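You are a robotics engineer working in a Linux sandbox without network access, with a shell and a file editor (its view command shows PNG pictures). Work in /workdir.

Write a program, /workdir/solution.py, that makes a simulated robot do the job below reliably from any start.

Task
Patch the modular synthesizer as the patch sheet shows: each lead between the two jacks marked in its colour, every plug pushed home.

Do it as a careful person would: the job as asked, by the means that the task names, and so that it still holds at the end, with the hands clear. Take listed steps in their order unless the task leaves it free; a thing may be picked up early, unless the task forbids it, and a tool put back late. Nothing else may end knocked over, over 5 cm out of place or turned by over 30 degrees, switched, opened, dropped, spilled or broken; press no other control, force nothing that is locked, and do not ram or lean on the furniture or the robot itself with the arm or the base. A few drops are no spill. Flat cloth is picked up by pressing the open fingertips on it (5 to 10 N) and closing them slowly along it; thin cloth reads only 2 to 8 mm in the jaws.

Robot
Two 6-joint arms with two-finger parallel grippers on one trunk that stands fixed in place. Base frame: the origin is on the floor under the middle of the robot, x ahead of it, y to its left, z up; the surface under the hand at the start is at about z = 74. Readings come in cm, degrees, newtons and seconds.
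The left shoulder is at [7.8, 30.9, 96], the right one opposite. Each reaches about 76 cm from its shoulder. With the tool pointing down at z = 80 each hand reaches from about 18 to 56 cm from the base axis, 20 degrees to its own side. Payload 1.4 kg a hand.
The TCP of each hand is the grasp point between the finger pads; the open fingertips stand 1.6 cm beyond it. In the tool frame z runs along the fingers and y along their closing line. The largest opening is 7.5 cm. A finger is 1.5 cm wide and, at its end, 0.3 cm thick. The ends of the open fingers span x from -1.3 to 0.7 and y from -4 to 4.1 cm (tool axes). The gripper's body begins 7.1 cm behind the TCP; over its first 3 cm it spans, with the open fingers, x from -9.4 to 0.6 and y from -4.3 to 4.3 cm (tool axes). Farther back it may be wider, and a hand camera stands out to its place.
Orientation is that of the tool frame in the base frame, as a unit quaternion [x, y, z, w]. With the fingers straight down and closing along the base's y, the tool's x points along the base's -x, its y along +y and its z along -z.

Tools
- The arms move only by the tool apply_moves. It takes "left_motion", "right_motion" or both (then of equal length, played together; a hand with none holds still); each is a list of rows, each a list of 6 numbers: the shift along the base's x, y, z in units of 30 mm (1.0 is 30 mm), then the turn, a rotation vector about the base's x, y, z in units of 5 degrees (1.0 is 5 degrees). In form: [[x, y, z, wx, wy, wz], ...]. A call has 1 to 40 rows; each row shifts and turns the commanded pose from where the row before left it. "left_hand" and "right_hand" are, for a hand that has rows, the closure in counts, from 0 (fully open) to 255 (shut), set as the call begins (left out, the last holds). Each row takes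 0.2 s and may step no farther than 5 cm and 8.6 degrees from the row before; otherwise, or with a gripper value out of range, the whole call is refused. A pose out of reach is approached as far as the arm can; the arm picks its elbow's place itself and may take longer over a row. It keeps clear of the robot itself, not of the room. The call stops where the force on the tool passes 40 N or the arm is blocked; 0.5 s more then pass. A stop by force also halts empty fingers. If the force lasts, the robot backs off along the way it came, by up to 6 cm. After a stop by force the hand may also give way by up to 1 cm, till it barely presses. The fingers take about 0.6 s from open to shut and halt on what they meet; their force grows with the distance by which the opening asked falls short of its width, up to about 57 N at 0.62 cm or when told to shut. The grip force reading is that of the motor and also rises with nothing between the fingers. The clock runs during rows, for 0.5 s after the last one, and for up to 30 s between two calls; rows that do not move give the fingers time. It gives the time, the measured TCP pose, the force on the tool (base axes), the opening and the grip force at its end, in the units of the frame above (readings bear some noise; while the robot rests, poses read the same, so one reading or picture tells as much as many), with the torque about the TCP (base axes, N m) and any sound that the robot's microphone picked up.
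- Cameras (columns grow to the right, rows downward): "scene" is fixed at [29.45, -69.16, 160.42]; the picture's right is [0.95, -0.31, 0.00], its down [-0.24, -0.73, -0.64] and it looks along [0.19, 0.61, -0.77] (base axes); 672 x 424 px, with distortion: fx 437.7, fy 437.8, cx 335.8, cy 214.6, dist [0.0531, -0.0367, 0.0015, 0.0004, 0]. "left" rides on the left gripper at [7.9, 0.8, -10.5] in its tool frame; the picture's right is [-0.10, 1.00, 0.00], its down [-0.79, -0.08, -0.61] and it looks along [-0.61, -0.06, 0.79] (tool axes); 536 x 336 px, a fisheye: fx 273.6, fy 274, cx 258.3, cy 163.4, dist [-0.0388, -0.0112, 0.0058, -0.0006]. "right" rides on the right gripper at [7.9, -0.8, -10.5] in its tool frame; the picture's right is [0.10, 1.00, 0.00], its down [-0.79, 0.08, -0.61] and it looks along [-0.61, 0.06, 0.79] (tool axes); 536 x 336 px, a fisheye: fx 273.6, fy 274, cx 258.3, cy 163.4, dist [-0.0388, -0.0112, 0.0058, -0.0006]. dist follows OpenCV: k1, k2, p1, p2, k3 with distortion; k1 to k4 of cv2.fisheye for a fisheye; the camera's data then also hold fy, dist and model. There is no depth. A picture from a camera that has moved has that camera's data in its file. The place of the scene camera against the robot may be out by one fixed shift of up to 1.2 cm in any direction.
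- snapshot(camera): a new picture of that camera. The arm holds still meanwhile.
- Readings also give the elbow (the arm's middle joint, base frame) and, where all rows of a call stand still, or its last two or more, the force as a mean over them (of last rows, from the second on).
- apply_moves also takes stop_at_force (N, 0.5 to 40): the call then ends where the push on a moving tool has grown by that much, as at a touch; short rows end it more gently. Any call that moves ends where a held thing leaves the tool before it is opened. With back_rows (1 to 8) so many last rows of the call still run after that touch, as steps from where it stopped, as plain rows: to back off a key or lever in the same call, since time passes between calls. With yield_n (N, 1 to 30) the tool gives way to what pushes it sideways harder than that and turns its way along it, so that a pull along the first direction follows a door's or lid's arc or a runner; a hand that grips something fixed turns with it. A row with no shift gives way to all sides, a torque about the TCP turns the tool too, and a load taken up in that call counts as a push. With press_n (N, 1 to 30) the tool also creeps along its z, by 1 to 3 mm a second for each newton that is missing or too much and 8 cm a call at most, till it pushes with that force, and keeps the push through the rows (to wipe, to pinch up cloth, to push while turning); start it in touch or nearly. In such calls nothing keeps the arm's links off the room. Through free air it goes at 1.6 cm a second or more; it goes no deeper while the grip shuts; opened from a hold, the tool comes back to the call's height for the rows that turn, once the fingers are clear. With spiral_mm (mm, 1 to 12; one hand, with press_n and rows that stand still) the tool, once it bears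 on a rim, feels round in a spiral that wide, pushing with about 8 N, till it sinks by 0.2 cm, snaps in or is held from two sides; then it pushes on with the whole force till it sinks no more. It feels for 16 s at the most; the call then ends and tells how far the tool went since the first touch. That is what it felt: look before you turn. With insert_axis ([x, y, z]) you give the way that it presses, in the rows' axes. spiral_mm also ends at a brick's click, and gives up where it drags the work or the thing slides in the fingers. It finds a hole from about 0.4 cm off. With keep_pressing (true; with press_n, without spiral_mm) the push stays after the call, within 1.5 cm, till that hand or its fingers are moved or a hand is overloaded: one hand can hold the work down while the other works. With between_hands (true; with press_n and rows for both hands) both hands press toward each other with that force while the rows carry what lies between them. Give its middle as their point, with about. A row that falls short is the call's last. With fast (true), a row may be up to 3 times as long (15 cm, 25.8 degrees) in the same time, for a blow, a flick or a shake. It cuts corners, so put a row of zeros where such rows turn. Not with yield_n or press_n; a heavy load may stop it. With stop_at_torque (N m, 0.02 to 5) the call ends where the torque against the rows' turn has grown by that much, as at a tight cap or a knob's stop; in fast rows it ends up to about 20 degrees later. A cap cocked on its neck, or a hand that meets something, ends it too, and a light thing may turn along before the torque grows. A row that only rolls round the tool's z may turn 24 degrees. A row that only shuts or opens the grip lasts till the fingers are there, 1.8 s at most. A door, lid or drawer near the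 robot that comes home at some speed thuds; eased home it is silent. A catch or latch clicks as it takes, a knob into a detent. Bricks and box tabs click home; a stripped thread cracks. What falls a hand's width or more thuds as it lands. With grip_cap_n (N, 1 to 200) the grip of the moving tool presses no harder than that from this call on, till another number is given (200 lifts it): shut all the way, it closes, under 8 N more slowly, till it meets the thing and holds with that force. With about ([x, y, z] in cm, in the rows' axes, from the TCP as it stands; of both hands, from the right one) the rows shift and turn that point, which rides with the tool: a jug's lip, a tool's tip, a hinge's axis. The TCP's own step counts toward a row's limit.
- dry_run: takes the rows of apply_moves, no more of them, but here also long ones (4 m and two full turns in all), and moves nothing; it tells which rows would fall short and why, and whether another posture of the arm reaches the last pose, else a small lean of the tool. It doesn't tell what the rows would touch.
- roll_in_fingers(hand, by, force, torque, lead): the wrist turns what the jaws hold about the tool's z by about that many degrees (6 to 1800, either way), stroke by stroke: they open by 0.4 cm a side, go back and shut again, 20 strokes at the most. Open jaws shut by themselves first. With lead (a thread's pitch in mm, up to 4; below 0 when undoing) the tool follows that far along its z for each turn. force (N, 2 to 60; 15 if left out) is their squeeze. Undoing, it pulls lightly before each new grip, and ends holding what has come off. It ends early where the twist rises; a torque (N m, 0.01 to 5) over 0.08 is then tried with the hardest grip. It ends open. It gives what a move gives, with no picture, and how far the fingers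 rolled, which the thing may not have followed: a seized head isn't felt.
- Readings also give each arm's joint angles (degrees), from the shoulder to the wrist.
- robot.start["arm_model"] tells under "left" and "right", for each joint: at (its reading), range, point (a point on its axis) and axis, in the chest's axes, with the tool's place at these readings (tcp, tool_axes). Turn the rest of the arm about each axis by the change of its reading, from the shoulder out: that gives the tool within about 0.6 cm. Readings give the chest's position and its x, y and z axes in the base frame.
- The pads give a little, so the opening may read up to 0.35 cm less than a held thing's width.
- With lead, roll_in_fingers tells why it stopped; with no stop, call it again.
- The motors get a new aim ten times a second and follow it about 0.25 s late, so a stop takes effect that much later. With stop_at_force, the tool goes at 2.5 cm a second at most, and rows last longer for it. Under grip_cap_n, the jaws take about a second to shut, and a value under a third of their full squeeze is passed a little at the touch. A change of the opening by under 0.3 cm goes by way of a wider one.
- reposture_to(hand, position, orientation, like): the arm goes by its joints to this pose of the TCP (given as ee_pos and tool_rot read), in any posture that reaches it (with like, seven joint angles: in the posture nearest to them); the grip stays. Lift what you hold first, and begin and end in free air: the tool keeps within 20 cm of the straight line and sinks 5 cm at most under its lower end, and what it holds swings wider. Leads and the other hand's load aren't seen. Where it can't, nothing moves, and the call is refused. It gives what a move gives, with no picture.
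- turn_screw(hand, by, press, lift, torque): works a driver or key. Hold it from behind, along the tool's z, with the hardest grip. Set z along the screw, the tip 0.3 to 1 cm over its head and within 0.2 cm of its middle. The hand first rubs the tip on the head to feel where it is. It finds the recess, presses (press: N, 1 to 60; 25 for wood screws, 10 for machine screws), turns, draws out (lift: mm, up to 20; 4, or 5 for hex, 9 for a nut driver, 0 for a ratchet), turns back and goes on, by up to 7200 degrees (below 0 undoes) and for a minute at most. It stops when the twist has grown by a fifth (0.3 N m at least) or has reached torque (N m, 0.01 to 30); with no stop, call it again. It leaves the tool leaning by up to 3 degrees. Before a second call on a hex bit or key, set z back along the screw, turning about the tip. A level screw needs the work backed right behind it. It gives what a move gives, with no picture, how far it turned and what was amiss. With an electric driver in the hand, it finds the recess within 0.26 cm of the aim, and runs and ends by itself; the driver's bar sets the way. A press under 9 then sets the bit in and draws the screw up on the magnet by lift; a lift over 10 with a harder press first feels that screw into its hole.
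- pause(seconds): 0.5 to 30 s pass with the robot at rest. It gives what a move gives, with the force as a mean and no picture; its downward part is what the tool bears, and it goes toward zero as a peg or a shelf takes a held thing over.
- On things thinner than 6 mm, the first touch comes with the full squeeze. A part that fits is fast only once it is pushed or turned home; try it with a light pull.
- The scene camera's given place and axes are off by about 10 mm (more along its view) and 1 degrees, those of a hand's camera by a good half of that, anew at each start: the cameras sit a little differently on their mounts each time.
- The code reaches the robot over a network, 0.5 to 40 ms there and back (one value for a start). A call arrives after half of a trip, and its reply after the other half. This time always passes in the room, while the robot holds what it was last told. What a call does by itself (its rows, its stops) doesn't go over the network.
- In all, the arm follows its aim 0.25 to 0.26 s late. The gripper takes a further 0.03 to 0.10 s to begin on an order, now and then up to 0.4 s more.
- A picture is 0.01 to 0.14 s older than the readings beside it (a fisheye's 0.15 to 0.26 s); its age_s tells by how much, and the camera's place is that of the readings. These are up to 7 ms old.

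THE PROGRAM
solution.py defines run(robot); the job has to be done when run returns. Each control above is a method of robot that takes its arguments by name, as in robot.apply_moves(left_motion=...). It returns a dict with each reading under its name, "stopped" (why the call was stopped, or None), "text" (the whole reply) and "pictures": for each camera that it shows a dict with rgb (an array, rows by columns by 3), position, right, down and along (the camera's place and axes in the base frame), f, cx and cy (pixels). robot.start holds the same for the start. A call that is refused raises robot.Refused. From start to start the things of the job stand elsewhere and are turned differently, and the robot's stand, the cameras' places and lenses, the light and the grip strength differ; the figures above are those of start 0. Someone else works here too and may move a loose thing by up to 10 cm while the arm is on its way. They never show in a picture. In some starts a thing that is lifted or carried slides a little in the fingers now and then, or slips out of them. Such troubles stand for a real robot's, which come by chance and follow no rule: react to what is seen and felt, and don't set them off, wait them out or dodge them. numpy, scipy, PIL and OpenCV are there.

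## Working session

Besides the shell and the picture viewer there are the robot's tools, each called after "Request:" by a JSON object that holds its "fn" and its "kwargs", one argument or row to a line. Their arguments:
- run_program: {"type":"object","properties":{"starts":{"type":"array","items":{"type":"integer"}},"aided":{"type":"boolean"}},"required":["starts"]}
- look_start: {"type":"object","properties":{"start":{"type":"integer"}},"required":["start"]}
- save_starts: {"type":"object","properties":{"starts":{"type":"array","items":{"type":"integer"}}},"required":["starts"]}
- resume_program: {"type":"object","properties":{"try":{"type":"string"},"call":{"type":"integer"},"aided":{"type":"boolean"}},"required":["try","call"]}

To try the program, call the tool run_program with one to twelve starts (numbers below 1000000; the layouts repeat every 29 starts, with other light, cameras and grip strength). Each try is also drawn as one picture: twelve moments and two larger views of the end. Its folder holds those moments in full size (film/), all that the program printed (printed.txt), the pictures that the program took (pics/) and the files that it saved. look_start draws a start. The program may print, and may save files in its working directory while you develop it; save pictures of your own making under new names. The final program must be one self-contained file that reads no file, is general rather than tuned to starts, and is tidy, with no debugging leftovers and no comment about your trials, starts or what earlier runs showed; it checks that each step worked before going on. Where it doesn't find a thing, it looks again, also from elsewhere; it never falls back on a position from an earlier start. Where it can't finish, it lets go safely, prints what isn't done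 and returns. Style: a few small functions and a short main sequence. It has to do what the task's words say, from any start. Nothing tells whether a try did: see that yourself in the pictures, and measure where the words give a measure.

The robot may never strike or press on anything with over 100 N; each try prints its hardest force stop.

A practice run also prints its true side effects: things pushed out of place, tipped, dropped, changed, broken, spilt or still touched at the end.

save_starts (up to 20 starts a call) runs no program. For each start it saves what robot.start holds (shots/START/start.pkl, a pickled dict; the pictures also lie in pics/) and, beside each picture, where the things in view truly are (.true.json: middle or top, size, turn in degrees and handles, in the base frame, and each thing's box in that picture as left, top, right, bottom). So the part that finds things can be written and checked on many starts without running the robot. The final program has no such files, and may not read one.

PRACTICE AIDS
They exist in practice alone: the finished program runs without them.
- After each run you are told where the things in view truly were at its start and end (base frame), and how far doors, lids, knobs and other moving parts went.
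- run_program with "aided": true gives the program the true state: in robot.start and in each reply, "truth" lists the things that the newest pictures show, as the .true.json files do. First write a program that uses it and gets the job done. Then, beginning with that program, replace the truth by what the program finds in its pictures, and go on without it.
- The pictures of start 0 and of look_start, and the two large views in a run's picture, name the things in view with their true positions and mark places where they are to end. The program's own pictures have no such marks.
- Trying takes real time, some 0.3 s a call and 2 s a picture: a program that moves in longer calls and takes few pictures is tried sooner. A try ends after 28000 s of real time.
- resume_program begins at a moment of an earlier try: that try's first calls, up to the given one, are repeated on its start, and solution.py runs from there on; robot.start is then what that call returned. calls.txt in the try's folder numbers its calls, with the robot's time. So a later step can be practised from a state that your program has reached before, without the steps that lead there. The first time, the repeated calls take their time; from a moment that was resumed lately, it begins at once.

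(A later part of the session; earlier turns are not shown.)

Request:
{"fn": "run_program", "kwargs": {
  "starts": [412,413,414,415,416,417,418,419,420,421,422,423],
  "aided": false
}}

```text
start 412: the program ran to its end; ended at 1025 s after 519 calls; force stops 0; side effects: none; picture: runs/044_start412/film.png
truly, at the start (base frame, cm): red patch lead middle [26.5, 59.0, 75.2]; red plug middle [41.1, 61.1, 75.6], turned -90.0 degrees; red plug middle [41.1, 56.9, 75.6], turned -90.0 degrees; blue patch lead middle [29.6, -1.7, 75.2]; blue plug middle [44.1, 0.6, 75.6], turned -89.0 degrees; blue plug middle [44.2, -3.6, 75.6], turned -89.0 degrees; yellow patch lead middle [26.5, 50.6, 75.2]; yellow plug middle [41.1, 52.7, 75.6], turned -90.0 degrees; yellow plug middle [41.1, 48.5, 75.6], turned -90.0 degrees; green patch lead middle [26.5, 67.4, 75.2]; green plug middle [41.1, 69.5, 75.6], turned -90.0 degrees; green plug middle [41.1, 65.3, 75.6], turned -90.0 degrees; purple patch lead middle [29.8, -18.5, 75.2]; purple plug middle [44.4, -16.2, 75.6], turned -89.0 degrees; purple plug middle [44.4, -20.4, 75.6], turned -89.0 degrees; orange patch lead middle [29.7, -10.1, 75.2]
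truly, at the end (base frame, cm): red patch lead middle [25.6, 37.9, 88.7]; red plug middle [37.0, 35.4, 83.4], turned 49.0 degrees; red plug middle [37.4, 41.1, 83.4], turned -88.0 degrees; blue patch lead middle [26.8, 28.8, 89.3]; blue plug middle [35.8, 18.1, 83.4], turned -102.0 degrees; blue plug middle [37.2, 38.3, 83.4], turned -146.0 degrees; yellow patch lead middle [22.0, 29.2, 88.6]; yellow plug middle [32.4, 24.1, 80.7], turned 140.0 degrees; yellow plug middle [33.1, 32.7, 80.7], turned -86.0 degrees; green patch lead middle [24.6, 25.4, 89.6]; green plug middle [36.2, 23.8, 83.4], turned 34.0 degrees; green plug middle [36.4, 26.7, 83.4], turned -96.0 degrees; purple patch lead middle [21.5, 17.0, 89.1]; purple plug middle [31.6, 12.5, 80.7], turned -98.0 degrees; purple plug middle [32.2, 21.2, 80.8], turned 14.0 degrees; orange patch lead middle [23.9, 13.9, 88.8]
Every lead is patched and home.

start 413: the program ran to its end; ended at 784 s after 434 calls; force stops 0; side effects: none; picture: runs/044_start413/film.png
truly, at the start (base frame, cm): red patch lead middle [36.5, 54.0, 75.2]; red plug middle [51.1, 56.1, 75.6], turned -90.0 degrees; red plug middle [51.1, 51.9, 75.6], turned -90.0 degrees; blue patch lead middle [35.6, -5.6, 75.2]; blue plug middle [50.2, -3.6, 75.6], turned -90.0 degrees; blue plug middle [50.2, -7.8, 75.6], turned -90.0 degrees; yellow patch lead middle [36.5, 45.6, 75.2]; yellow plug middle [51.1, 47.7, 75.6], turned -90.0 degrees; yellow plug middle [51.1, 43.5, 75.6], turned -90.0 degrees; green patch lead middle [36.5, 62.4, 75.2]; green plug middle [51.1, 64.5, 75.6], turned -90.0 degrees; green plug middle [51.1, 60.3, 75.6], turned -90.0 degrees; purple patch lead middle [35.5, -22.4, 75.2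]; purple plug middle [50.1, -20.4, 75.6], turned -90.0 degrees; purple plug middle [50.1, -24.6, 75.6], turned -90.0 degrees; orange patch lead middle [35.5, -14.0, 75.2]
truly, at the end (base frame, cm): red patch lead middle [40.2, 34.1, 88.8]; red plug middle [51.9, 30.8, 83.4], turned -49.0 degrees; red plug middle [52.1, 36.5, 83.4], turned -96.0 degrees; blue patch lead middle [41.7, 23.8, 88.5]; blue plug middle [51.2, 13.4, 83.4], turned -82.0 degrees; blue plug middle [52.0, 33.6, 83.4], turned -127.0 degrees; yellow patch lead middle [36.3, 24.0, 86.1]; yellow plug middle [47.6, 19.3, 80.7], turned -65.0 degrees; yellow plug middle [48.0, 28.0, 80.7], turned -90.0 degrees; green patch lead middle [39.6, 20.6, 88.4]; green plug middle [51.4, 19.2, 83.4], turned -12.0 degrees; green plug middle [51.5, 22.1, 83.4], turned -82.0 degrees; purple patch lead middle [35.9, 12.8, 85.1]; purple plug middle [47.2, 7.7, 80.7], turned -120.0 degrees; purple plug middle [47.5, 16.4, 80.7], turned -142.0 degrees; orange patch lead middle [39.4, 8.4, 87.1]
Every lead is patched and home.

start 414: the program ran to its end; ended at 795 s after 424 calls; force stops 0; side effects: none; picture: runs/044_start414/film.png
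truly, at the start (base frame, cm): red patch lead middle [31.5, 54.0, 75.2]; red plug middle [46.1, 56.1, 75.6], turned -90.0 degrees; red plug middle [46.1, 51.9, 75.6], turned -90.0 degrees; blue patch lead middle [31.1, -5.9, 75.2]; blue plug middle [45.8, -4.3, 75.6], turned -92.0 degrees; blue plug middle [45.6, -8.5, 75.6], turned -92.0 degrees; yellow patch lead middle [31.5, 45.6, 75.2]; yellow plug middle [46.1, 47.7, 75.6], turned -90.0 degrees; yellow plug middle [46.1, 43.5, 75.6], turned -90.0 degrees; green patch lead middle [31.5, 62.4, 75.2]; green plug middle [46.1, 64.5, 75.6], turned -90.0 degrees; green plug middle [46.1, 60.3, 75.6], turned -90.0 degrees; purple patch lead middle [30.6, -22.7, 75.2]; purple plug middle [45.3, -21.1, 75.6], turned -92.0 degrees; purple plug middle [45.1, -25.3, 75.6], turned -92.0 degrees; orange patch lead middle [30.9, -14.3, 75.2]
truly, at the end (base frame, cm): red patch lead middle [32.0, 34.8, 88.5]; red plug middle [43.5, 30.8, 83.4], turned -42.0 degrees; red plug middle [44.0, 36.6, 83.4], turned -95.0 degrees; blue patch lead middle [33.0, 24.4, 88.2]; blue plug middle [42.0, 13.5, 83.4], turned -104.0 degrees; blue plug middle [43.7, 33.7, 83.4], turned -146.0 degrees; yellow patch lead middle [27.7, 25.0, 86.2]; yellow plug middle [38.7, 19.6, 80.7], turned -94.0 degrees; yellow plug middle [39.5, 28.2, 80.7], turned -90.0 degrees; green patch lead middle [30.7, 21.6, 88.7]; green plug middle [42.5, 19.3, 83.4], turned -51.0 degrees; green plug middle [42.8, 22.1, 83.4], turned -96.0 degrees; purple patch lead middle [27.2, 13.7, 87.7]; purple plug middle [37.7, 8.0, 80.7], turned -105.0 degrees; purple plug middle [38.5, 16.7, 80.7], turned 56.0 degrees; orange patch lead middle [29.8, 9.1, 88.1]
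Every lead is patched and home.

start 415: the program ran to its end; ended at 1064 s after 576 calls; force stops 0; side effects: none; picture: runs/044_start415/film.png
truly, at the start (base frame, cm): red patch lead middle [35.6, 48.7, 75.2]; red plug middle [50.1, 51.0, 75.6], turned -89.0 degrees; red plug middle [50.2, 46.9, 75.6], turned -89.0 degrees; blue patch lead middle [36.7, -11.4, 75.2]; blue plug middle [51.4, -9.9, 75.6], turned -92.0 degrees; blue plug middle [51.2, -14.1, 75.6], turned -92.0 degrees; yellow patch lead middle [35.7, 40.3, 75.2]; yellow plug middle [50.3, 42.6, 75.6], turned -89.0 degrees; yellow plug middle [50.3, 38.5, 75.6], turned -89.0 degrees; green patch lead middle [35.4, 57.1, 75.2]; green plug middle [50.0, 59.5, 75.6], turned -89.0 degrees; green plug middle [50.1, 55.3, 75.6], turned -89.0 degrees; purple patch lead middle [36.1, -28.2, 75.2]; purple plug middle [50.8, -26.6, 75.6], turned -92.0 degrees; purple plug middle [50.7, -30.8, 75.6], turned -92.0 degrees; orange patch lead middle [36.4, -19.8, 75.2]
truly, at the end (base frame, cm): red patch lead middle [35.8, 27.9, 88.0]; red plug middle [47.6, 24.9, 83.4], turned -36.0 degrees; red plug middle [47.5, 30.7, 83.4], turned -89.0 degrees; blue patch lead middle [35.4, 14.3, 86.3]; blue plug middle [47.7, 7.5, 83.4], turned -89.0 degrees; blue plug middle [44.8, 26.6, 83.1], turned -64.0 degrees; yellow patch lead middle [32.3, 17.1, 84.6]; yellow plug middle [43.8, 13.3, 80.8], turned -52.0 degrees; yellow plug middle [43.8, 21.9, 80.7], turned -83.0 degrees; green patch lead middle [35.7, 14.6, 88.1]; green plug middle [47.6, 13.3, 83.4], turned -54.0 degrees; green plug middle [47.6, 16.2, 83.4], turned -81.0 degrees; purple patch lead middle [32.4, 6.1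, 85.6]; purple plug middle [43.9, 1.7, 80.7], turned -100.0 degrees; purple plug middle [43.9, 10.3, 80.7], turned -132.0 degrees; orange patch lead middle [36.1, 2.3, 87.4]
the blue plug did not stay in its jack
no loose blue plug is to be seen
no loose blue plug is to be seen
the blue plug is not where it was
the blue plug is not where it was
no loose blue plug is to be seen
Not patched: blue

start 416: the program ran to its end; ended at 755 s after 419 calls; force stops 0; side effects: none; picture: runs/044_start416/film.png
truly, at the start (base frame, cm): red patch lead middle [40.2, 28.0, 75.2]; red plug middle [54.8, 30.4, 75.6], turned -89.0 degrees; red plug middle [54.9, 26.2, 75.6], turned -89.0 degrees; blue patch lead middle [43.3, -31.8, 75.2]; blue plug middle [57.8, -29.2, 75.6], turned -88.0 degrees; blue plug middle [58.0, -33.4, 75.6], turned -88.0 degrees; yellow patch lead middle [40.4, 19.6, 75.2]; yellow plug middle [54.9, 22.0, 75.6], turned -89.0 degrees; yellow plug middle [55.0, 17.8, 75.6], turned -89.0 degrees; green patch lead middle [40.0, 36.4, 75.2]; green plug middle [54.6, 38.8, 75.6], turned -89.0 degrees; green plug middle [54.7, 34.6, 75.6], turned -89.0 degrees; purple patch lead middle [44.0, -48.6, 75.2]; purple plug middle [58.5, -46.0, 75.6], turned -88.0 degrees; purple plug middle [58.6, -50.2, 75.6], turned -88.0 degrees; orange patch lead middle [43.6, -40.2, 75.2]
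truly, at the end (base frame, cm): red patch lead middle [39.1, 6.1, 88.0]; red plug middle [50.8, 4.5, 83.4], turned -9.0 degrees; red plug middle [50.6, 10.2, 83.4], turned -77.0 degrees; blue patch lead middle [41.4, -3.2, 88.0]; blue plug middle [51.4, -12.9, 83.4], turned -123.0 degrees; blue plug middle [50.7, 7.3, 83.4], turned -116.0 degrees; yellow patch lead middle [35.8, -3.3, 85.3]; yellow plug middle [47.4, -7.3, 80.7], turned -42.0 degrees; yellow plug middle [47.1, 1.4, 80.7], turned -81.0 degrees; green patch lead middle [39.3, -6.2, 87.8]; green plug middle [51.2, -7.1, 83.4], turned -54.0 degrees; green plug middle [51.1, -4.2, 83.4], turned -59.0 degrees; purple patch lead middle [36.2, -14.7, 86.1]; purple plug middle [47.9, -18.9, 80.7], turned -93.0 degrees; purple plug middle [47.5, -10.2, 80.7], turned -146.0 degrees; orange patch lead middle [40.0, -18.0, 87.8]
Every lead is patched and home.

start 417: the program ran to its end; ended at 824 s after 468 calls; force stops 0; side effects: none; picture: runs/044_start417/film.png
truly, at the start (base frame, cm): red patch lead middle [31.5, 39.0, 75.2]; red plug middle [46.1, 41.1, 75.6], turned -90.0 degrees; red plug middle [46.1, 36.9, 75.6], turned -90.0 degrees; blue patch lead middle [30.5, -22.3, 75.2]; blue plug middle [44.9, -19.1, 75.6], turned -85.0 degrees; blue plug middle [45.2, -23.3, 75.6], turned -85.0 degrees; yellow patch lead middle [31.5, 30.6, 75.2]; yellow plug middle [46.1, 32.7, 75.6], turned -90.0 degrees; yellow plug middle [46.1, 28.5, 75.6], turned -90.0 degrees; green patch lead middle [31.5, 47.4, 75.2]; green plug middle [46.1, 49.5, 75.6], turned -90.0 degrees; green plug middle [46.1, 45.3, 75.6], turned -90.0 degrees; purple patch lead middle [31.8, -39.1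, 75.2]; purple plug middle [46.2, -35.8, 75.6], turned -85.0 degrees; purple plug middle [46.5, -40.0, 75.6], turned -85.0 degrees; orange patch lead middle [31.1, -30.7, 75.2]
truly, at the end (base frame, cm): red patch lead middle [32.1, 16.4, 87.8]; red plug middle [44.0, 14.6, 83.4], turned -32.0 degrees; red plug middle [43.6, 20.4, 83.4], turned -81.0 degrees; blue patch lead middle [34.7, 6.6, 88.1]; blue plug middle [45.4, -2.7, 83.4], turned -96.0 degrees; blue plug middle [43.8, 17.5, 83.4], turned -167.0 degrees; yellow patch lead middle [29.4, 6.3, 85.8]; yellow plug middle [41.2, 2.8, 80.7], turned -72.0 degrees; yellow plug middle [40.5, 11.4, 80.7], turned -83.0 degrees; green patch lead middle [33.0, 5.8, 88.4]; green plug middle [44.9, 3.0, 83.4], turned -39.0 degrees; green plug middle [44.7, 5.9, 83.4], turned -81.0 degrees; purple patch lead middle [30.2, -5.2, 86.1]; purple plug middle [42.0, -8.8, 80.7], turned -93.0 degrees; purple plug middle [41.4, -0.2, 80.7], turned -124.0 degrees; orange patch lead middle [34.0, -8.8, 88.5]
Every lead is patched and home.

start 418: the program ran to its end; ended at 872 s after 482 calls; force stops 0; side effects: none; picture: runs/044_start418/film.png
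truly, at the start (base frame, cm): red patch lead middle [36.5, 54.0, 75.2]; red plug middle [51.1, 56.1, 75.6], turned -90.0 degrees; red plug middle [51.1, 51.9, 75.6], turned -90.0 degrees; blue patch lead middle [35.5, -5.6, 75.2]; blue plug middle [50.2, -3.7, 75.6], turned -91.0 degrees; blue plug middle [50.1, -7.9, 75.6], turned -91.0 degrees; yellow patch lead middle [36.5, 45.6, 75.2]; yellow plug middle [51.1, 47.7, 75.6], turned -90.0 degrees; yellow plug middle [51.1, 43.5, 75.6], turned -90.0 degrees; green patch lead middle [36.5, 62.4, 75.2]; green plug middle [51.1, 64.5, 75.6], turned -90.0 degrees; green plug middle [51.1, 60.3, 75.6], turned -90.0 degrees; purple patch lead middle [35.3, -22.4, 75.2]; purple plug middle [49.9, -20.5, 75.6], turned -91.0 degrees; purple plug middle [49.8, -24.7, 75.6], turned -91.0 degrees; orange patch lead middle [35.4, -14.0, 75.2]
truly, at the end (base frame, cm): red patch lead middle [38.0, 32.2, 88.5]; red plug middle [49.9, 30.1, 83.4], turned -36.0 degrees; red plug middle [49.5, 35.8, 83.4], turned -90.0 degrees; blue patch lead middle [40.6, 22.1, 88.1]; blue plug middle [51.1, 12.7, 83.4], turned -77.0 degrees; blue plug middle [49.7, 32.9, 83.4], turned -124.0 degrees; yellow patch lead middle [35.2, 21.9, 86.0]; yellow plug middle [46.9, 18.2, 80.7], turned -81.0 degrees; yellow plug middle [46.3, 26.9, 80.8], turned -85.0 degrees; green patch lead middle [38.8, 20.9, 88.6]; green plug middle [50.7, 18.5, 83.4], turned -61.0 degrees; green plug middle [50.5, 21.4, 83.4], turned -64.0 degrees; purple patch lead middle [36.0, 10.1, 85.4]; purple plug middle [47.7, 6.7, 80.7], turned -104.0 degrees; purple plug middle [47.1, 15.3, 80.7], turned -116.0 degrees; orange patch lead middle [39.8, 6.6, 87.4]
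the purple plug has not gone into its jack
Every lead is patched and home.

start 419: the program ran to its end; ended at 863 s after 452 calls; force stops 0; side effects: none; picture: runs/044_start419/film.png
truly, at the start (base frame, cm): red patch lead middle [32.3, 59.2, 75.2]; red plug middle [46.9, 61.1, 75.6], turned -91.0 degrees; red plug middle [46.8, 56.9, 75.6], turned -91.0 degrees; blue patch lead middle [31.2, -0.3, 75.2]; blue plug middle [45.9, 0.2, 75.6], turned -96.0 degrees; blue plug middle [45.4, -4.0, 75.6], turned -96.0 degrees; yellow patch lead middle [32.1, 50.8, 75.2]; yellow plug middle [46.8, 52.7, 75.6], turned -91.0 degrees; yellow plug middle [46.7, 48.5, 75.6], turned -91.0 degrees; green patch lead middle [32.4, 67.6, 75.2]; green plug middle [47.0, 69.5, 75.6], turned -91.0 degrees; green plug middle [46.9, 65.3, 75.6], turned -91.0 degrees; purple patch lead middle [29.4, -17.0, 75.2]; purple plug middle [44.1, -16.5, 75.6], turned -96.0 degrees; purple plug middle [43.7, -20.7, 75.6], turned -96.0 degrees; orange patch lead middle [30.3, -8.7, 75.2]
truly, at the end (base frame, cm): red patch lead middle [28.1, 38.2, 88.4]; red plug middle [39.8, 35.8, 83.4], turned -35.0 degrees; red plug middle [39.8, 41.6, 83.4], turned -81.0 degrees; blue patch lead middle [30.1, 28.4, 88.6]; blue plug middle [40.0, 18.5, 83.4], turned -90.0 degrees; blue plug middle [39.8, 38.7, 83.4], turned -125.0 degrees; yellow patch lead middle [25.0, 28.4, 87.5]; yellow plug middle [36.1, 24.2, 80.7], turned 119.0 degrees; yellow plug middle [36.1, 32.9, 80.7], turned -93.0 degrees; green patch lead middle [28.0, 25.4, 89.1]; green plug middle [39.9, 24.2, 83.4], turned -81.0 degrees; green plug middle [39.9, 27.1, 83.4], turned -80.0 degrees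; purple patch lead middle [25.6, 16.9, 89.0]; purple plug middle [36.2, 12.6, 80.7], turned -88.0 degrees; purple plug middle [36.1, 21.3, 80.8], turned 61.0 degrees; orange patch lead middle [28.2, 12.7, 88.4]
Every lead is patched and home.

start 420: the program ran to its end; ended at 703 s after 402 calls; force stops 0; side effects: none; picture: runs/044_start420/film.png
truly, at the start (base frame, cm): red patch lead middle [31.5, 39.0, 75.2]; red plug middle [46.1, 41.1, 75.6], turned -90.0 degrees; red plug middle [46.1, 36.9, 75.6], turned -90.0 degrees; blue patch lead middle [31.6, -21.1, 75.2]; blue plug middle [45.9, -17.6, 75.6], turned -84.0 degrees; blue plug middle [46.3, -21.8, 75.6], turned -84.0 degrees; yellow patch lead middle [31.5, 30.6, 75.2]; yellow plug middle [46.1, 32.7, 75.6], turned -90.0 degrees; yellow plug middle [46.1, 28.5, 75.6], turned -90.0 degrees; green patch lead middle [31.5, 47.4, 75.2]; green plug middle [46.1, 49.5, 75.6], turned -90.0 degrees; green plug middle [46.1, 45.3, 75.6], turned -90.0 degrees; purple patch lead middle [33.2, -37.9, 75.2]; purple plug middle [47.6, -34.4, 75.6], turned -84.0 degrees; purple plug middle [48.0, -38.5, 75.6], turned -84.0 degrees; orange patch lead middle [32.4, -29.5, 75.2]
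truly, at the end (base frame, cm): red patch lead middle [32.4, 17.6, 87.6]; red plug middle [44.2, 15.5, 83.4], turned -35.0 degrees; red plug middle [44.1, 21.3, 83.4], turned -84.0 degrees; blue patch lead middle [34.6, 7.9, 87.4]; blue plug middle [44.7, -1.8, 83.4], turned -98.0 degrees; blue plug middle [44.1, 18.4, 83.5], turned -119.0 degrees; yellow patch lead middle [29.1, 7.8, 85.4]; yellow plug middle [40.8, 3.8, 80.7], turned -53.0 degrees; yellow plug middle [40.5, 12.5, 80.7], turned -83.0 degrees; green patch lead middle [32.5, 5.1, 88.3]; green plug middle [44.5, 3.9, 83.4], turned -66.0 degrees; green plug middle [44.4, 6.8, 83.4], turned -81.0 degrees; purple patch lead middle [29.4, -3.7, 86.0]; purple plug middle [41.1, -7.7, 80.7], turned -88.0 degrees; purple plug middle [40.8, 0.9, 80.7], turned -148.0 degrees; orange patch lead middle [33.0, -7.8, 87.9]
Every lead is patched and home.

start 421: the program ran to its end; ended at 847 s after 475 calls; force stops 0; side effects: none; picture: runs/044_start421/film.png
truly, at the start (base frame, cm): red patch lead middle [31.5, 39.0, 75.2]; red plug middle [46.1, 41.1, 75.6], turned -90.0 degrees; red plug middle [46.1, 36.9, 75.6], turned -90.0 degrees; blue patch lead middle [34.4, -19.5, 75.2]; blue plug middle [49.0, -17.7, 75.6], turned -91.0 degrees; blue plug middle [48.9, -21.9, 75.6], turned -91.0 degrees; yellow patch lead middle [31.5, 30.6, 75.2]; yellow plug middle [46.1, 32.7, 75.6], turned -90.0 degrees; yellow plug middle [46.1, 28.5, 75.6], turned -90.0 degrees; green patch lead middle [31.5, 47.4, 75.2]; green plug middle [46.1, 49.5, 75.6], turned -90.0 degrees; green plug middle [46.1, 45.3, 75.6], turned -90.0 degrees; purple patch lead middle [34.0, -36.3, 75.2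]; purple plug middle [48.7, -34.5, 75.6], turned -91.0 degrees; purple plug middle [48.6, -38.7, 75.6], turned -91.0 degrees; orange patch lead middle [34.2, -27.9, 75.2]
truly, at the end (base frame, cm): red patch lead middle [30.9, 18.3, 88.4]; red plug middle [42.6, 15.7, 83.4], turned -34.0 degrees; red plug middle [42.6, 21.5, 83.4], turned -89.0 degrees; blue patch lead middle [32.7, 8.4, 88.6]; blue plug middle [42.6, -1.7, 83.4], turned -88.0 degrees; blue plug middle [42.6, 18.5, 83.4], turned -168.0 degrees; yellow patch lead middle [27.7, 8.0, 87.5]; yellow plug middle [38.8, 4.1, 80.7], turned 91.0 degrees; yellow plug middle [38.8, 12.8, 80.7], turned -84.0 degrees; green patch lead middle [30.7, 6.2, 89.6]; green plug middle [42.6, 4.1, 83.4], turned -52.0 degrees; green plug middle [42.6, 7.0, 83.4], turned -92.0 degrees; purple patch lead middle [27.6, -2.9, 87.3]; purple plug middle [38.8, -7.5, 80.7], turned -97.0 degrees; purple plug middle [38.8, 1.2, 80.7], turned 116.0 degrees; orange patch lead middle [30.8, -7.2, 88.1]
Every lead is patched and home.

start 422: the program ran to its end; ended at 729 s after 408 calls; force stops 0; side effects: none; picture: runs/044_start422/film.png
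truly, at the start (base frame, cm): red patch lead middle [36.5, 54.0, 75.2]; red plug middle [51.1, 56.1, 75.6], turned -90.0 degrees; red plug middle [51.1, 51.9, 75.6], turned -90.0 degrees; blue patch lead middle [35.2, -7.3, 75.2]; blue plug middle [49.5, -3.9, 75.6], turned -85.0 degrees; blue plug middle [49.9, -8.1, 75.6], turned -85.0 degrees; yellow patch lead middle [36.5, 45.6, 75.2]; yellow plug middle [51.1, 47.7, 75.6], turned -90.0 degrees; yellow plug middle [51.1, 43.5, 75.6], turned -90.0 degrees; green patch lead middle [36.5, 62.4, 75.2]; green plug middle [51.1, 64.5, 75.6], turned -90.0 degrees; green plug middle [51.1, 60.3, 75.6], turned -90.0 degrees; purple patch lead middle [36.7, -24.0, 75.2]; purple plug middle [51.0, -20.6, 75.6], turned -85.0 degrees; purple plug middle [51.4, -24.8, 75.6], turned -85.0 degrees; orange patch lead middle [35.9, -15.6, 75.2]
truly, at the end (base frame, cm): red patch lead middle [32.4, 33.0, 87.8]; red plug middle [44.1, 30.4, 83.4], turned -34.0 degrees; red plug middle [44.1, 36.2, 83.4], turned -82.0 degrees; blue patch lead middle [34.1, 23.2, 87.9]; blue plug middle [43.9, 13.1, 83.4], turned -98.0 degrees; blue plug middle [44.1, 33.3, 83.4], turned -143.0 degrees; yellow patch lead middle [28.7, 23.6, 85.8]; yellow plug middle [40.2, 18.9, 80.7], turned -73.0 degrees; yellow plug middle [40.3, 27.5, 80.7], turned -93.0 degrees; green patch lead middle [32.2, 22.1, 88.2]; green plug middle [44.0, 18.8, 83.4], turned -87.0 degrees; green plug middle [44.0, 21.7, 83.4], turned -92.0 degrees; purple patch lead middle [28.6, 11.9, 85.4]; purple plug middle [40.1, 7.3, 80.7], turned -104.0 degrees; purple plug middle [40.2, 16.0, 80.7], turned -157.0 degrees; orange patch lead middle [32.2, 8.0, 87.2]
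Every lead is patched and home.

start 423: the program ran to its end; ended at 791 s after 435 calls; force stops 0; side effects: none; picture: runs/044_start423/film.png
truly, at the start (base frame, cm): red patch lead middle [37.7, 48.8, 75.2]; red plug middle [52.3, 51.0, 75.6], turned -89.0 degrees; red plug middle [52.3, 46.9, 75.6], turned -89.0 degrees; blue patch lead middle [34.6, -10.8, 75.2]; blue plug middle [49.2, -8.5, 75.6], turned -89.0 degrees; blue plug middle [49.3, -12.7, 75.6], turned -89.0 degrees; yellow patch lead middle [37.8, 40.4, 75.2]; yellow plug middle [52.4, 42.6, 75.6], turned -89.0 degrees; yellow plug middle [52.4, 38.4, 75.6], turned -89.0 degrees; green patch lead middle [37.6, 57.2, 75.2]; green plug middle [52.2, 59.4, 75.6], turned -89.0 degrees; green plug middle [52.3, 55.3, 75.6], turned -89.0 degrees; purple patch lead middle [34.9, -27.6, 75.2]; purple plug middle [49.4, -25.3, 75.6], turned -89.0 degrees; purple plug middle [49.5, -29.5, 75.6], turned -89.0 degrees; orange patch lead middle [34.7, -19.2, 75.2]
truly, at the end (base frame, cm): red patch lead middle [38.8, 25.6, 87.8]; red plug middle [50.7, 24.7, 83.4], turned -13.0 degrees; red plug middle [50.1, 30.4, 83.4], turned -73.0 degrees; blue patch lead middle [41.7, 16.4, 87.8]; blue plug middle [52.5, 7.4, 83.4], turned -73.0 degrees; blue plug middle [50.4, 27.5, 83.4], turned -113.0 degrees; yellow patch lead middle [36.2, 15.8, 85.7]; yellow plug middle [48.1, 12.8, 80.7], turned -49.0 degrees; yellow plug middle [47.2, 21.4, 80.7], turned -79.0 degrees; green patch lead middle [39.8, 14.0, 88.2]; green plug middle [51.9, 13.1, 83.4], turned -53.0 degrees; green plug middle [51.6, 16.0, 83.4], turned -66.0 degrees; purple patch lead middle [37.5, 4.7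, 85.6]; purple plug middle [49.3, 1.2, 80.7], turned -112.0 degrees; purple plug middle [48.4, 9.9, 80.7], turned -102.0 degrees; orange patch lead middle [41.4, 1.4, 87.5]
Every lead is patched and home.
```

```bash
cd /workdir; cat pm.py; wc -l runs/044_start415/calls.txt; head -5 runs/044_start415/calls.txt | cut -c1-250; ls runs/044_start415/pics/*.png | xargs -n1 basename | tr '\n' ' '
```

```text
"""pm.py run from to [cols] [scale] : montage of a final-build run's pics by call number"""
import sys,glob,os,cv2
from tools import mont
d,a,b=sys.argv[1],int(sys.argv[2]),int(sys.argv[3])
calls=[l.split() for l in open(d+'/calls.txt')]
snaps=[c for c in calls if c[3]=='snapshot']
fs=sorted(glob.glob(d+'/pics/*.png'),key=lambda f:int(os.path.basename(f).split('_')[0]))[3:]
ims=[]
for s,f in zip(snaps,fs):
    if a<=int(s[0])<=b:
        im=cv2.imread(f); cv2.putText(im,f'{s[0]} {s[1]}s {os.path.basename(f)[:-4]}',(3,14),0,0.5,(0,255,255),1); ims.append(im)
mont(ims,'tmp/m.png',int(sys.argv[4]) if len(sys.argv)>4 else 3,float(sys.argv[5]) if len(sys.argv)>5 else 1)
print('; '.join(f"{c[0]} {c[1]} {c[3][:4]}" for c in calls[a-1:b]))
576 runs/044_start415/calls.txt
1 2.0 s apply_moves
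2 5.7 s apply_moves
3 5.8 s snapshot
4 9.9 s apply_moves
5 9.9 s snapshot
000_left.png 000_right.png 000_scene.png 004_left.png 006_left.png 011_right.png 013_right.png 017_left.png 020_left.png 022_left.png 025_left.png 032_left.png 034_left.png 038_left.png 057_left.png 059_left.png 062_left.png 069_left.png 071_left.png 076_left.png 081_left.png 101_right.png 103_right.png 105_right.png 112_right.png 114_right.png 120_right.png 122_right.png 148_right.png 152_left.png 154_left.png 160_left.png 162_left.png 169_left.png 187_right.png 191_left.png 193_left.png 200_left.png 202_left.png 207_left.png 234_right.png 237_left.png 239_left.png 245_left.png 247_left.png 250_left.png 255_left.png 258_left.png 263_left.png 268_left.png 271_left.png 274_left.png 278_left.png 291_left.png 293_left.png 297_right.png 299_right.png 302_left.png 305_right.png 307_right.png 311_left.png 313_left.png 315_left.png 317_left.png 319_left.png 325_left.png 327_left.png 331_left.png 347_left.png 349_left.png 351_left.png 356_left.png 358_left.png 364_left.png 380_right.png 383_right.png 385_right.png 390_right.png 392_right.png 396_right.png 398_right.png 414_right.png 416_right.png 418_right.png 424_right.png 426_right.png 432_right.png 434_right.png 451_left.png 453_left.png 455_left.png 460_left.png 462_left.png 470_left.png 485_left.png 487_left.png 489_left.png 498_left.png 504_left.png 506_left.png 512_left.png 528_left.png 530_left.png 533_right.png 535_right.png 538_left.png 542_right.png 544_right.png 547_left.png 549_left.png 551_left.png 553_left.png 556_right.png 558_right.png 561_left.png 565_right.png 567_right.png 570_left.png 572_left.png 574_left.png 579_left.png 581_left.png 584_right.png 586_right.png 589_left.png 593_right.png 595_right.png 598_left.png 600_left.png 602_left.png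 607_left.png 609_left.png 612_right.png 614_right.png 617_left.png 621_right.png 623_right.png 626_left.png 628_left.png 630_left.png 632_left.png 
```

View /workdir/runs/044_start415/film.png

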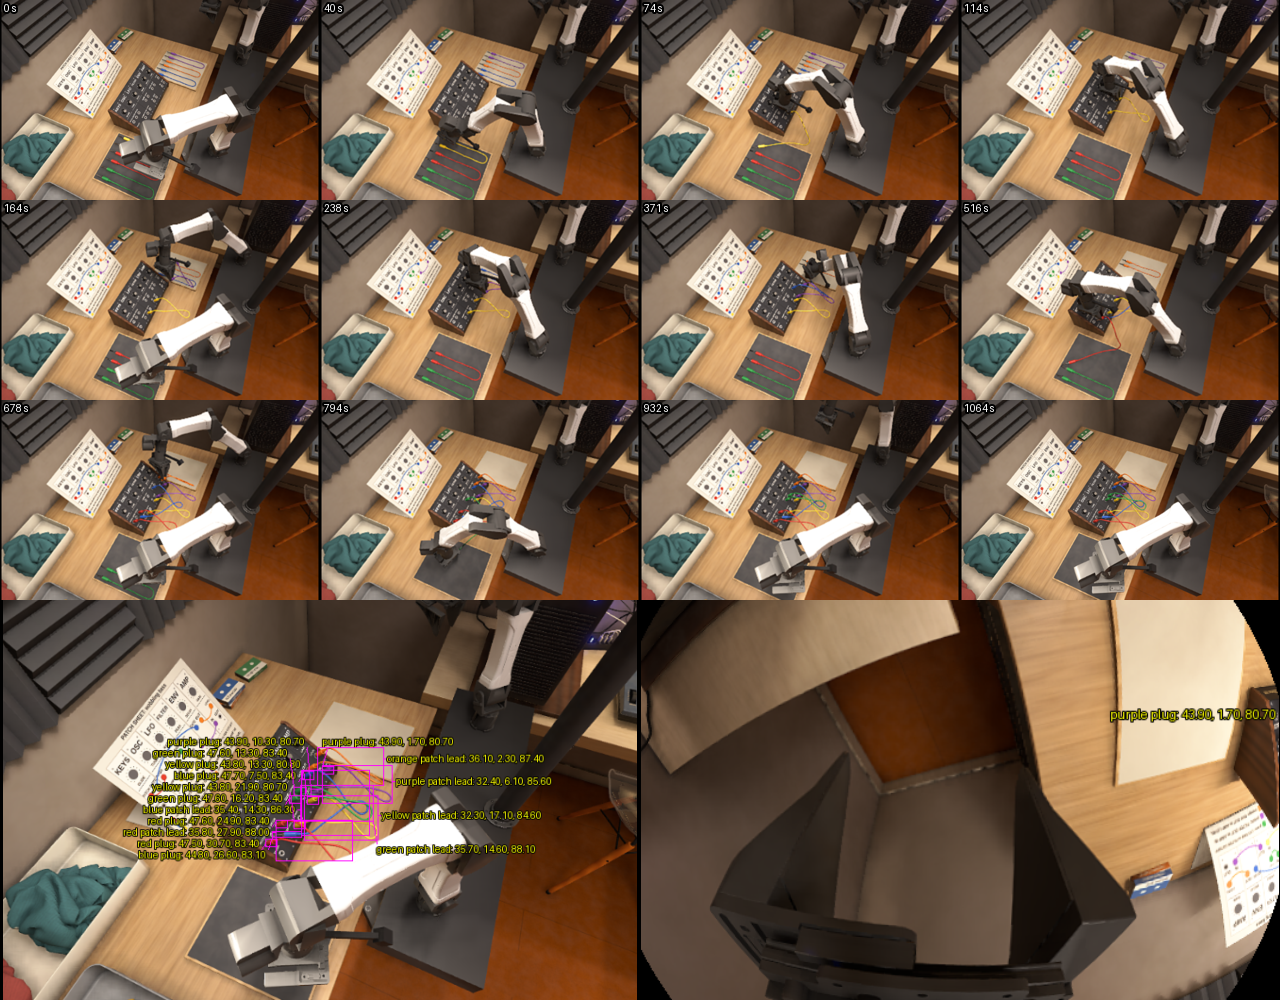

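```bash
cd /workdir && python3 pm.py runs/044_start415 208 275 3 1
```

```text
208 385.3 appl; 209 385.3 snap; 210 387.4 appl; 211 389.1 appl; 212 389.1 snap; 213 392.8 appl; 214 395.5 appl; 215 398.2 appl; 216 398.2 snap; 217 400.8 appl; 218 402.4 appl; 219 402.4 snap; 220 404.6 appl; 221 405.7 appl; 222 406.8 appl; 223 408.7 appl; 224 408.7 snap; 225 412.6 appl; 226 415.3 appl; 227 418.0 appl; 228 418.0 snap; 229 420.6 appl; 230 422.3 appl; 231 422.3 snap; 232 424.6 appl; 233 426.3 appl; 234 426.3 snap; 235 430.3 appl; 236 433.0 appl; 237 435.7 appl; 238 435.7 snap; 239 437.8 appl; 240 439.1 appl; 241 440.2 appl; 242 441.4 appl; 243 442.9 appl; 244 445.4 appl; 245 446.9 appl; 246 448.4 appl; 247 450.9 appl; 248 451.7 repo; 249 453.4 appl; 250 453.4 snap; 251 456.0 appl; 252 456.0 snap; 253 460.5 appl; 254 464.2 appl; 255 464.2 snap; 256 466.8 appl; 257 466.9 snap; 258 470.8 appl; 259 474.6 appl; 260 474.6 snap; 261 478.5 appl; 262 481.2 appl; 263 481.2 snap; 264 485.1 appl; 265 485.1 snap; 266 489.5 appl; 267 491.6 appl; 268 491.6 snap; 269 494.6 appl; 270 494.6 snap; 271 497.1 appl; 272 497.1 snap; 273 501.0 appl; 274 501.0 snap; 275 503.1 appl
```

View /workdir/tmp/m.png

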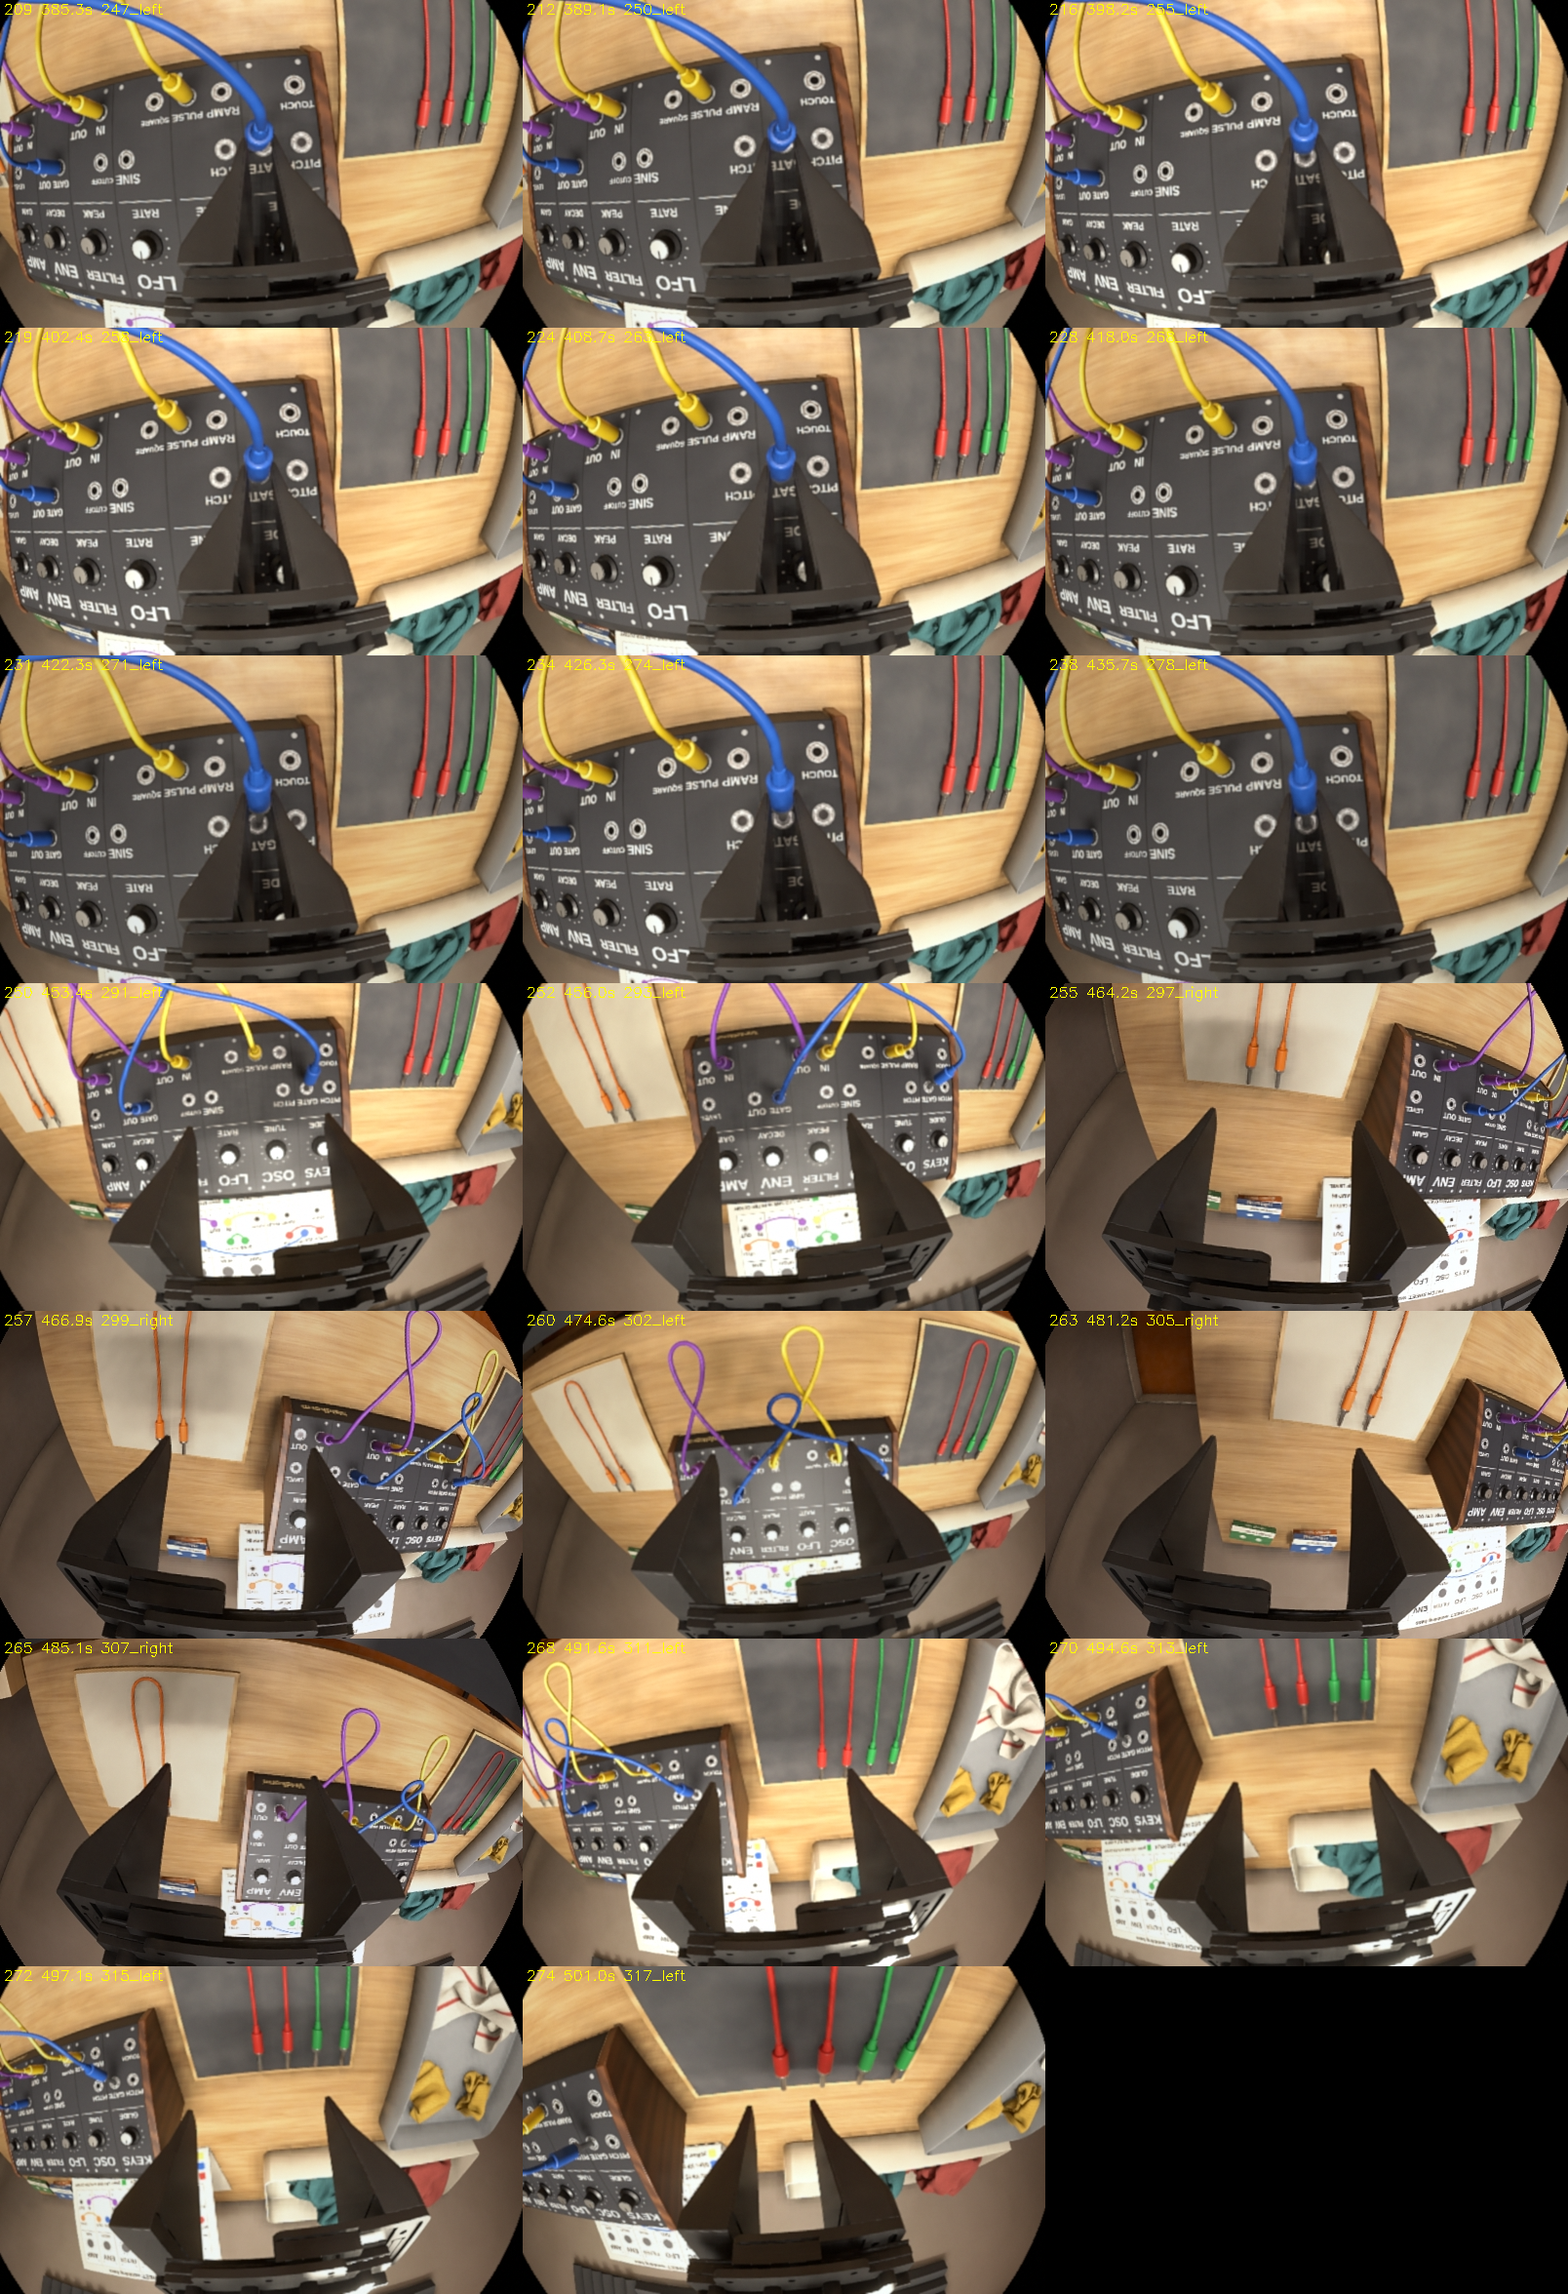

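```bash
cd /workdir && cat t80.py; echo ------; cat t81.py; echo ------; cat t82.py; echo -----; cat build.py; echo ----; cat ed.py; ls src; cat runs/044_start415/pics/271_left.json
```

```text
"""t80.py run side colour picnums... : in-hand fit on a final-build run's pics"""
import sys,glob,os,json
import core
from core import *
core.dbg=lambda *a,**k:None
def pic(d,n,side):
    p=json.load(open(f'{d}/pics/{n:03d}_{side}.json')); p['rgb']=cv2.imread(f'{d}/pics/{n:03d}_{side}.png')[:,:,::-1].copy(); return p
def nominal(side):
    s=1 if side=='left' else -1
    R=np.array([[-0.10*s,1,0],[-0.79,-0.08*s,-0.61],[-0.61,-0.06*s,0.79]]).T
    return frame(Rotation.from_matrix(R).as_matrix(),(7.9,0.8*s,-10.5))
def mount_of(d,side):
    import pickle
    ns=sorted(int(os.path.basename(f).split('_')[0]) for f in glob.glob(f'{d}/pics/*_{side}.png'))
    rec=pickle.load(open('runs/033_start259/rec.pkl','rb'))
    class R: start=core._full(rec[0][2])
    nom=Arm(R,side).mount
    return fit_mount([pic(d,n,side) for n in ns[:2]],nom)
class Fake:
    pose=np.eye(4); width=1.27
def draw(view,fit):
    pts=view.project(apply(fit.pose,barrel_outline(view,fit.pose)[0])); im=cv2.resize(view.rgb[90:220,200:330,::-1].astype(np.uint8),None,fx=3.5,fy=3.5,interpolation=cv2.INTER_CUBIC)
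    for p in pts: cv2.circle(im,tuple(((p-(200,90)+.5)*3.5).astype(int).tolist()),1,(255,255,255),-1)
    t=view.project(apply(fit.pose,(TIP,0,0))); cv2.circle(im,tuple(((t-(200,90)+.5)*3.5).astype(int).tolist()),3,(0,0,255),-1)
    return im
if __name__=='__main__':
    d,side,colour=sys.argv[1:4]; m=mount_of(d,side); g=CARRY_GRASP; ims=[]
    for n in map(int,sys.argv[4:]):
        v=View(pic(d,n,side),m); f=fit_held(v,colour,Fake,g); s=inv(f.pose)
        print(n,'share %.2f close %.2f'%(f.share,f.closeness),s[:3,3].round(2),'pitch %.1f'%np.degrees(np.arcsin(s[0,2])))
        if f.share>.5: g=s
        ims.append(draw(v,f))
    from tools import mont
    mont(ims,'tmp/z.png',3)
------
"""t81.py run side colour jack picnums: tip in jack from a final-build run's pics"""
from t80 import *
import pickle
d,side,colour,jack=sys.argv[1:5]; m=mount_of(d,side); g=CARRY_GRASP; seen=None
for n in map(int,sys.argv[5:]):
    p=pic(d,n,side); cam=frame(Rotation.from_matrix(np.transpose([p[k] for k in('right','down','along')])).as_matrix(),p['position'])
    v=View(p,cam)
    if seen is None:
        c,seen,_=PANEL.search(v)
    c,seen,_=PANEL.best_fit(v,[seen@shift(x,0,0) for x in (0,-MODULE,MODULE)],2)
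    tool=cam@inv(m); f=fit_held(View(p,m),colour,Fake,g); s=inv(f.pose); g=s
    mouth=socket(seen,int(jack),0); pl=inv(mouth)@tool@f.pose
    print(n,c,'grasp',s[:3,3].round(2),'%.1f'%np.degrees(np.arcsin(s[0,2])),'tip',apply(pl,(TIP,0,0)).round(2),'axis',pl[:3,0].round(2),'tcp',(inv(mouth)@tool)[:3,3].round(2),'cam',np.round(p['position'],2), 'fingers depth %.2f'%apply(inv(mouth)@tool,hand_points(1.3))[:,0].max())
------
from t80 import *
d='runs/034_start307'
for side,colour,ns in (('left','green',(393,395,398)),('right','orange',(545,547,554))):
    m=mount_of(d,side)
    print(m.round(2))
    for w in (1.15,1.22,1.27,1.33):
        Fake.width=w
        for n in ns:
            f=fit_held(View(pic(d,n,side),m),colour,Fake,CARRY_GRASP); s=inv(f.pose)
            print(w,n,'share %.2f close %.2f'%(f.share,f.closeness),s[:3,3].round(2),'pitch %.1f'%np.degrees(np.arcsin(s[0,2])))
-----
"""build.py [dev|final|extra.py] [run_dir call]"""
import glob,sys
src=''.join(open(f).read() for f in sorted(glob.glob('/workdir/src/[0-9]*.py')))
mode=sys.argv[1] if len(sys.argv)>1 else 'dev'
dbg=open('/workdir/src/dbg.py').read()
open('/workdir/core.py','w').write(src+dbg)
if len(sys.argv)>2: dbg=dbg.replace("REPLAY = eval(_os.environ.get('REPLAY', 'None'))","REPLAY = ('/workdir/%s', %s)"%(sys.argv[2],sys.argv[3]))
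if mode=='final': open('/workdir/solution.py','w').write(''.join(l for l in src.splitlines(True) if not l.rstrip().endswith('#DBG')).rstrip()+'\n')
elif mode=='dev': open('/workdir/solution.py','w').write(src+dbg)
else: open('/workdir/solution.py','w').write(src+open(mode).read()+dbg)
----
G,V,P,A,B,F,J=['/workdir/src/'+n for n in ('1_geometry.py','2_vision.py','3_plugs.py','4_arm.py','5_bench.py','6_fetch.py','7_job.py')]
def sub(f,a,b):
    s=open(f).read(); assert s.count(a)==1,(f,a,s.count(a)); open(f,'w').write(s.replace(a,b))
def func(f,name,new):
    """replace a top-level function (or method) by new text"""
    import re
    s=open(f).read(); m=re.search(r'^( *)def %s\('%name,s,re.M); ind=m[1]
    e=re.compile(r'^ {0,%d}\S'%len(ind),re.M).search(s,m.end()+1); end=e.start() if e else len(s)
    old=s[m.start():end]; tail=old[len(old.rstrip('\n')):]
    open(f,'w').write(s[:m.start()]+(new.strip('\n')+tail if new else '')+s[end:])
1_geometry.py
2_vision.py
3_plugs.py
4_arm.py
5_bench.py
6_fetch.py
7_job.py
dbg.py
{"position": [37.35, 28.48, 98.48], "right": [0.0896, 0.9959, 0.0028], "down": [0.8296, -0.0763, 0.5532], "along": [0.5512, -0.0472, -0.833], "f": 273.6, "cx": 258.3, "cy": 163.4, "fy": 274.0, "dist": [-0.0388, -0.0112, 0.0058, -0.0006], "model": "fisheye", "age_s": 0.193}
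```

```bash
cd /workdir && python3 - <<'E'
import cv2, numpy as np
ims=[]
for n in (245,247,250,255,258,263,268,271,274,278):
    im=cv2.imread(f'runs/044_start415/pics/{n}_left.png')[85:205,215:315]
    im=cv2.resize(im,None,fx=3.2,fy=3.2,interpolation=cv2.INTER_CUBIC)
    cv2.putText(im,str(n),(3,14),0,0.5,(0,255,255),1); ims.append(im)
cv2.imwrite('tmp/m.png',np.vstack([np.hstack(ims[:5]),np.hstack(ims[5:])]))
E
```

```text
(no output)
```

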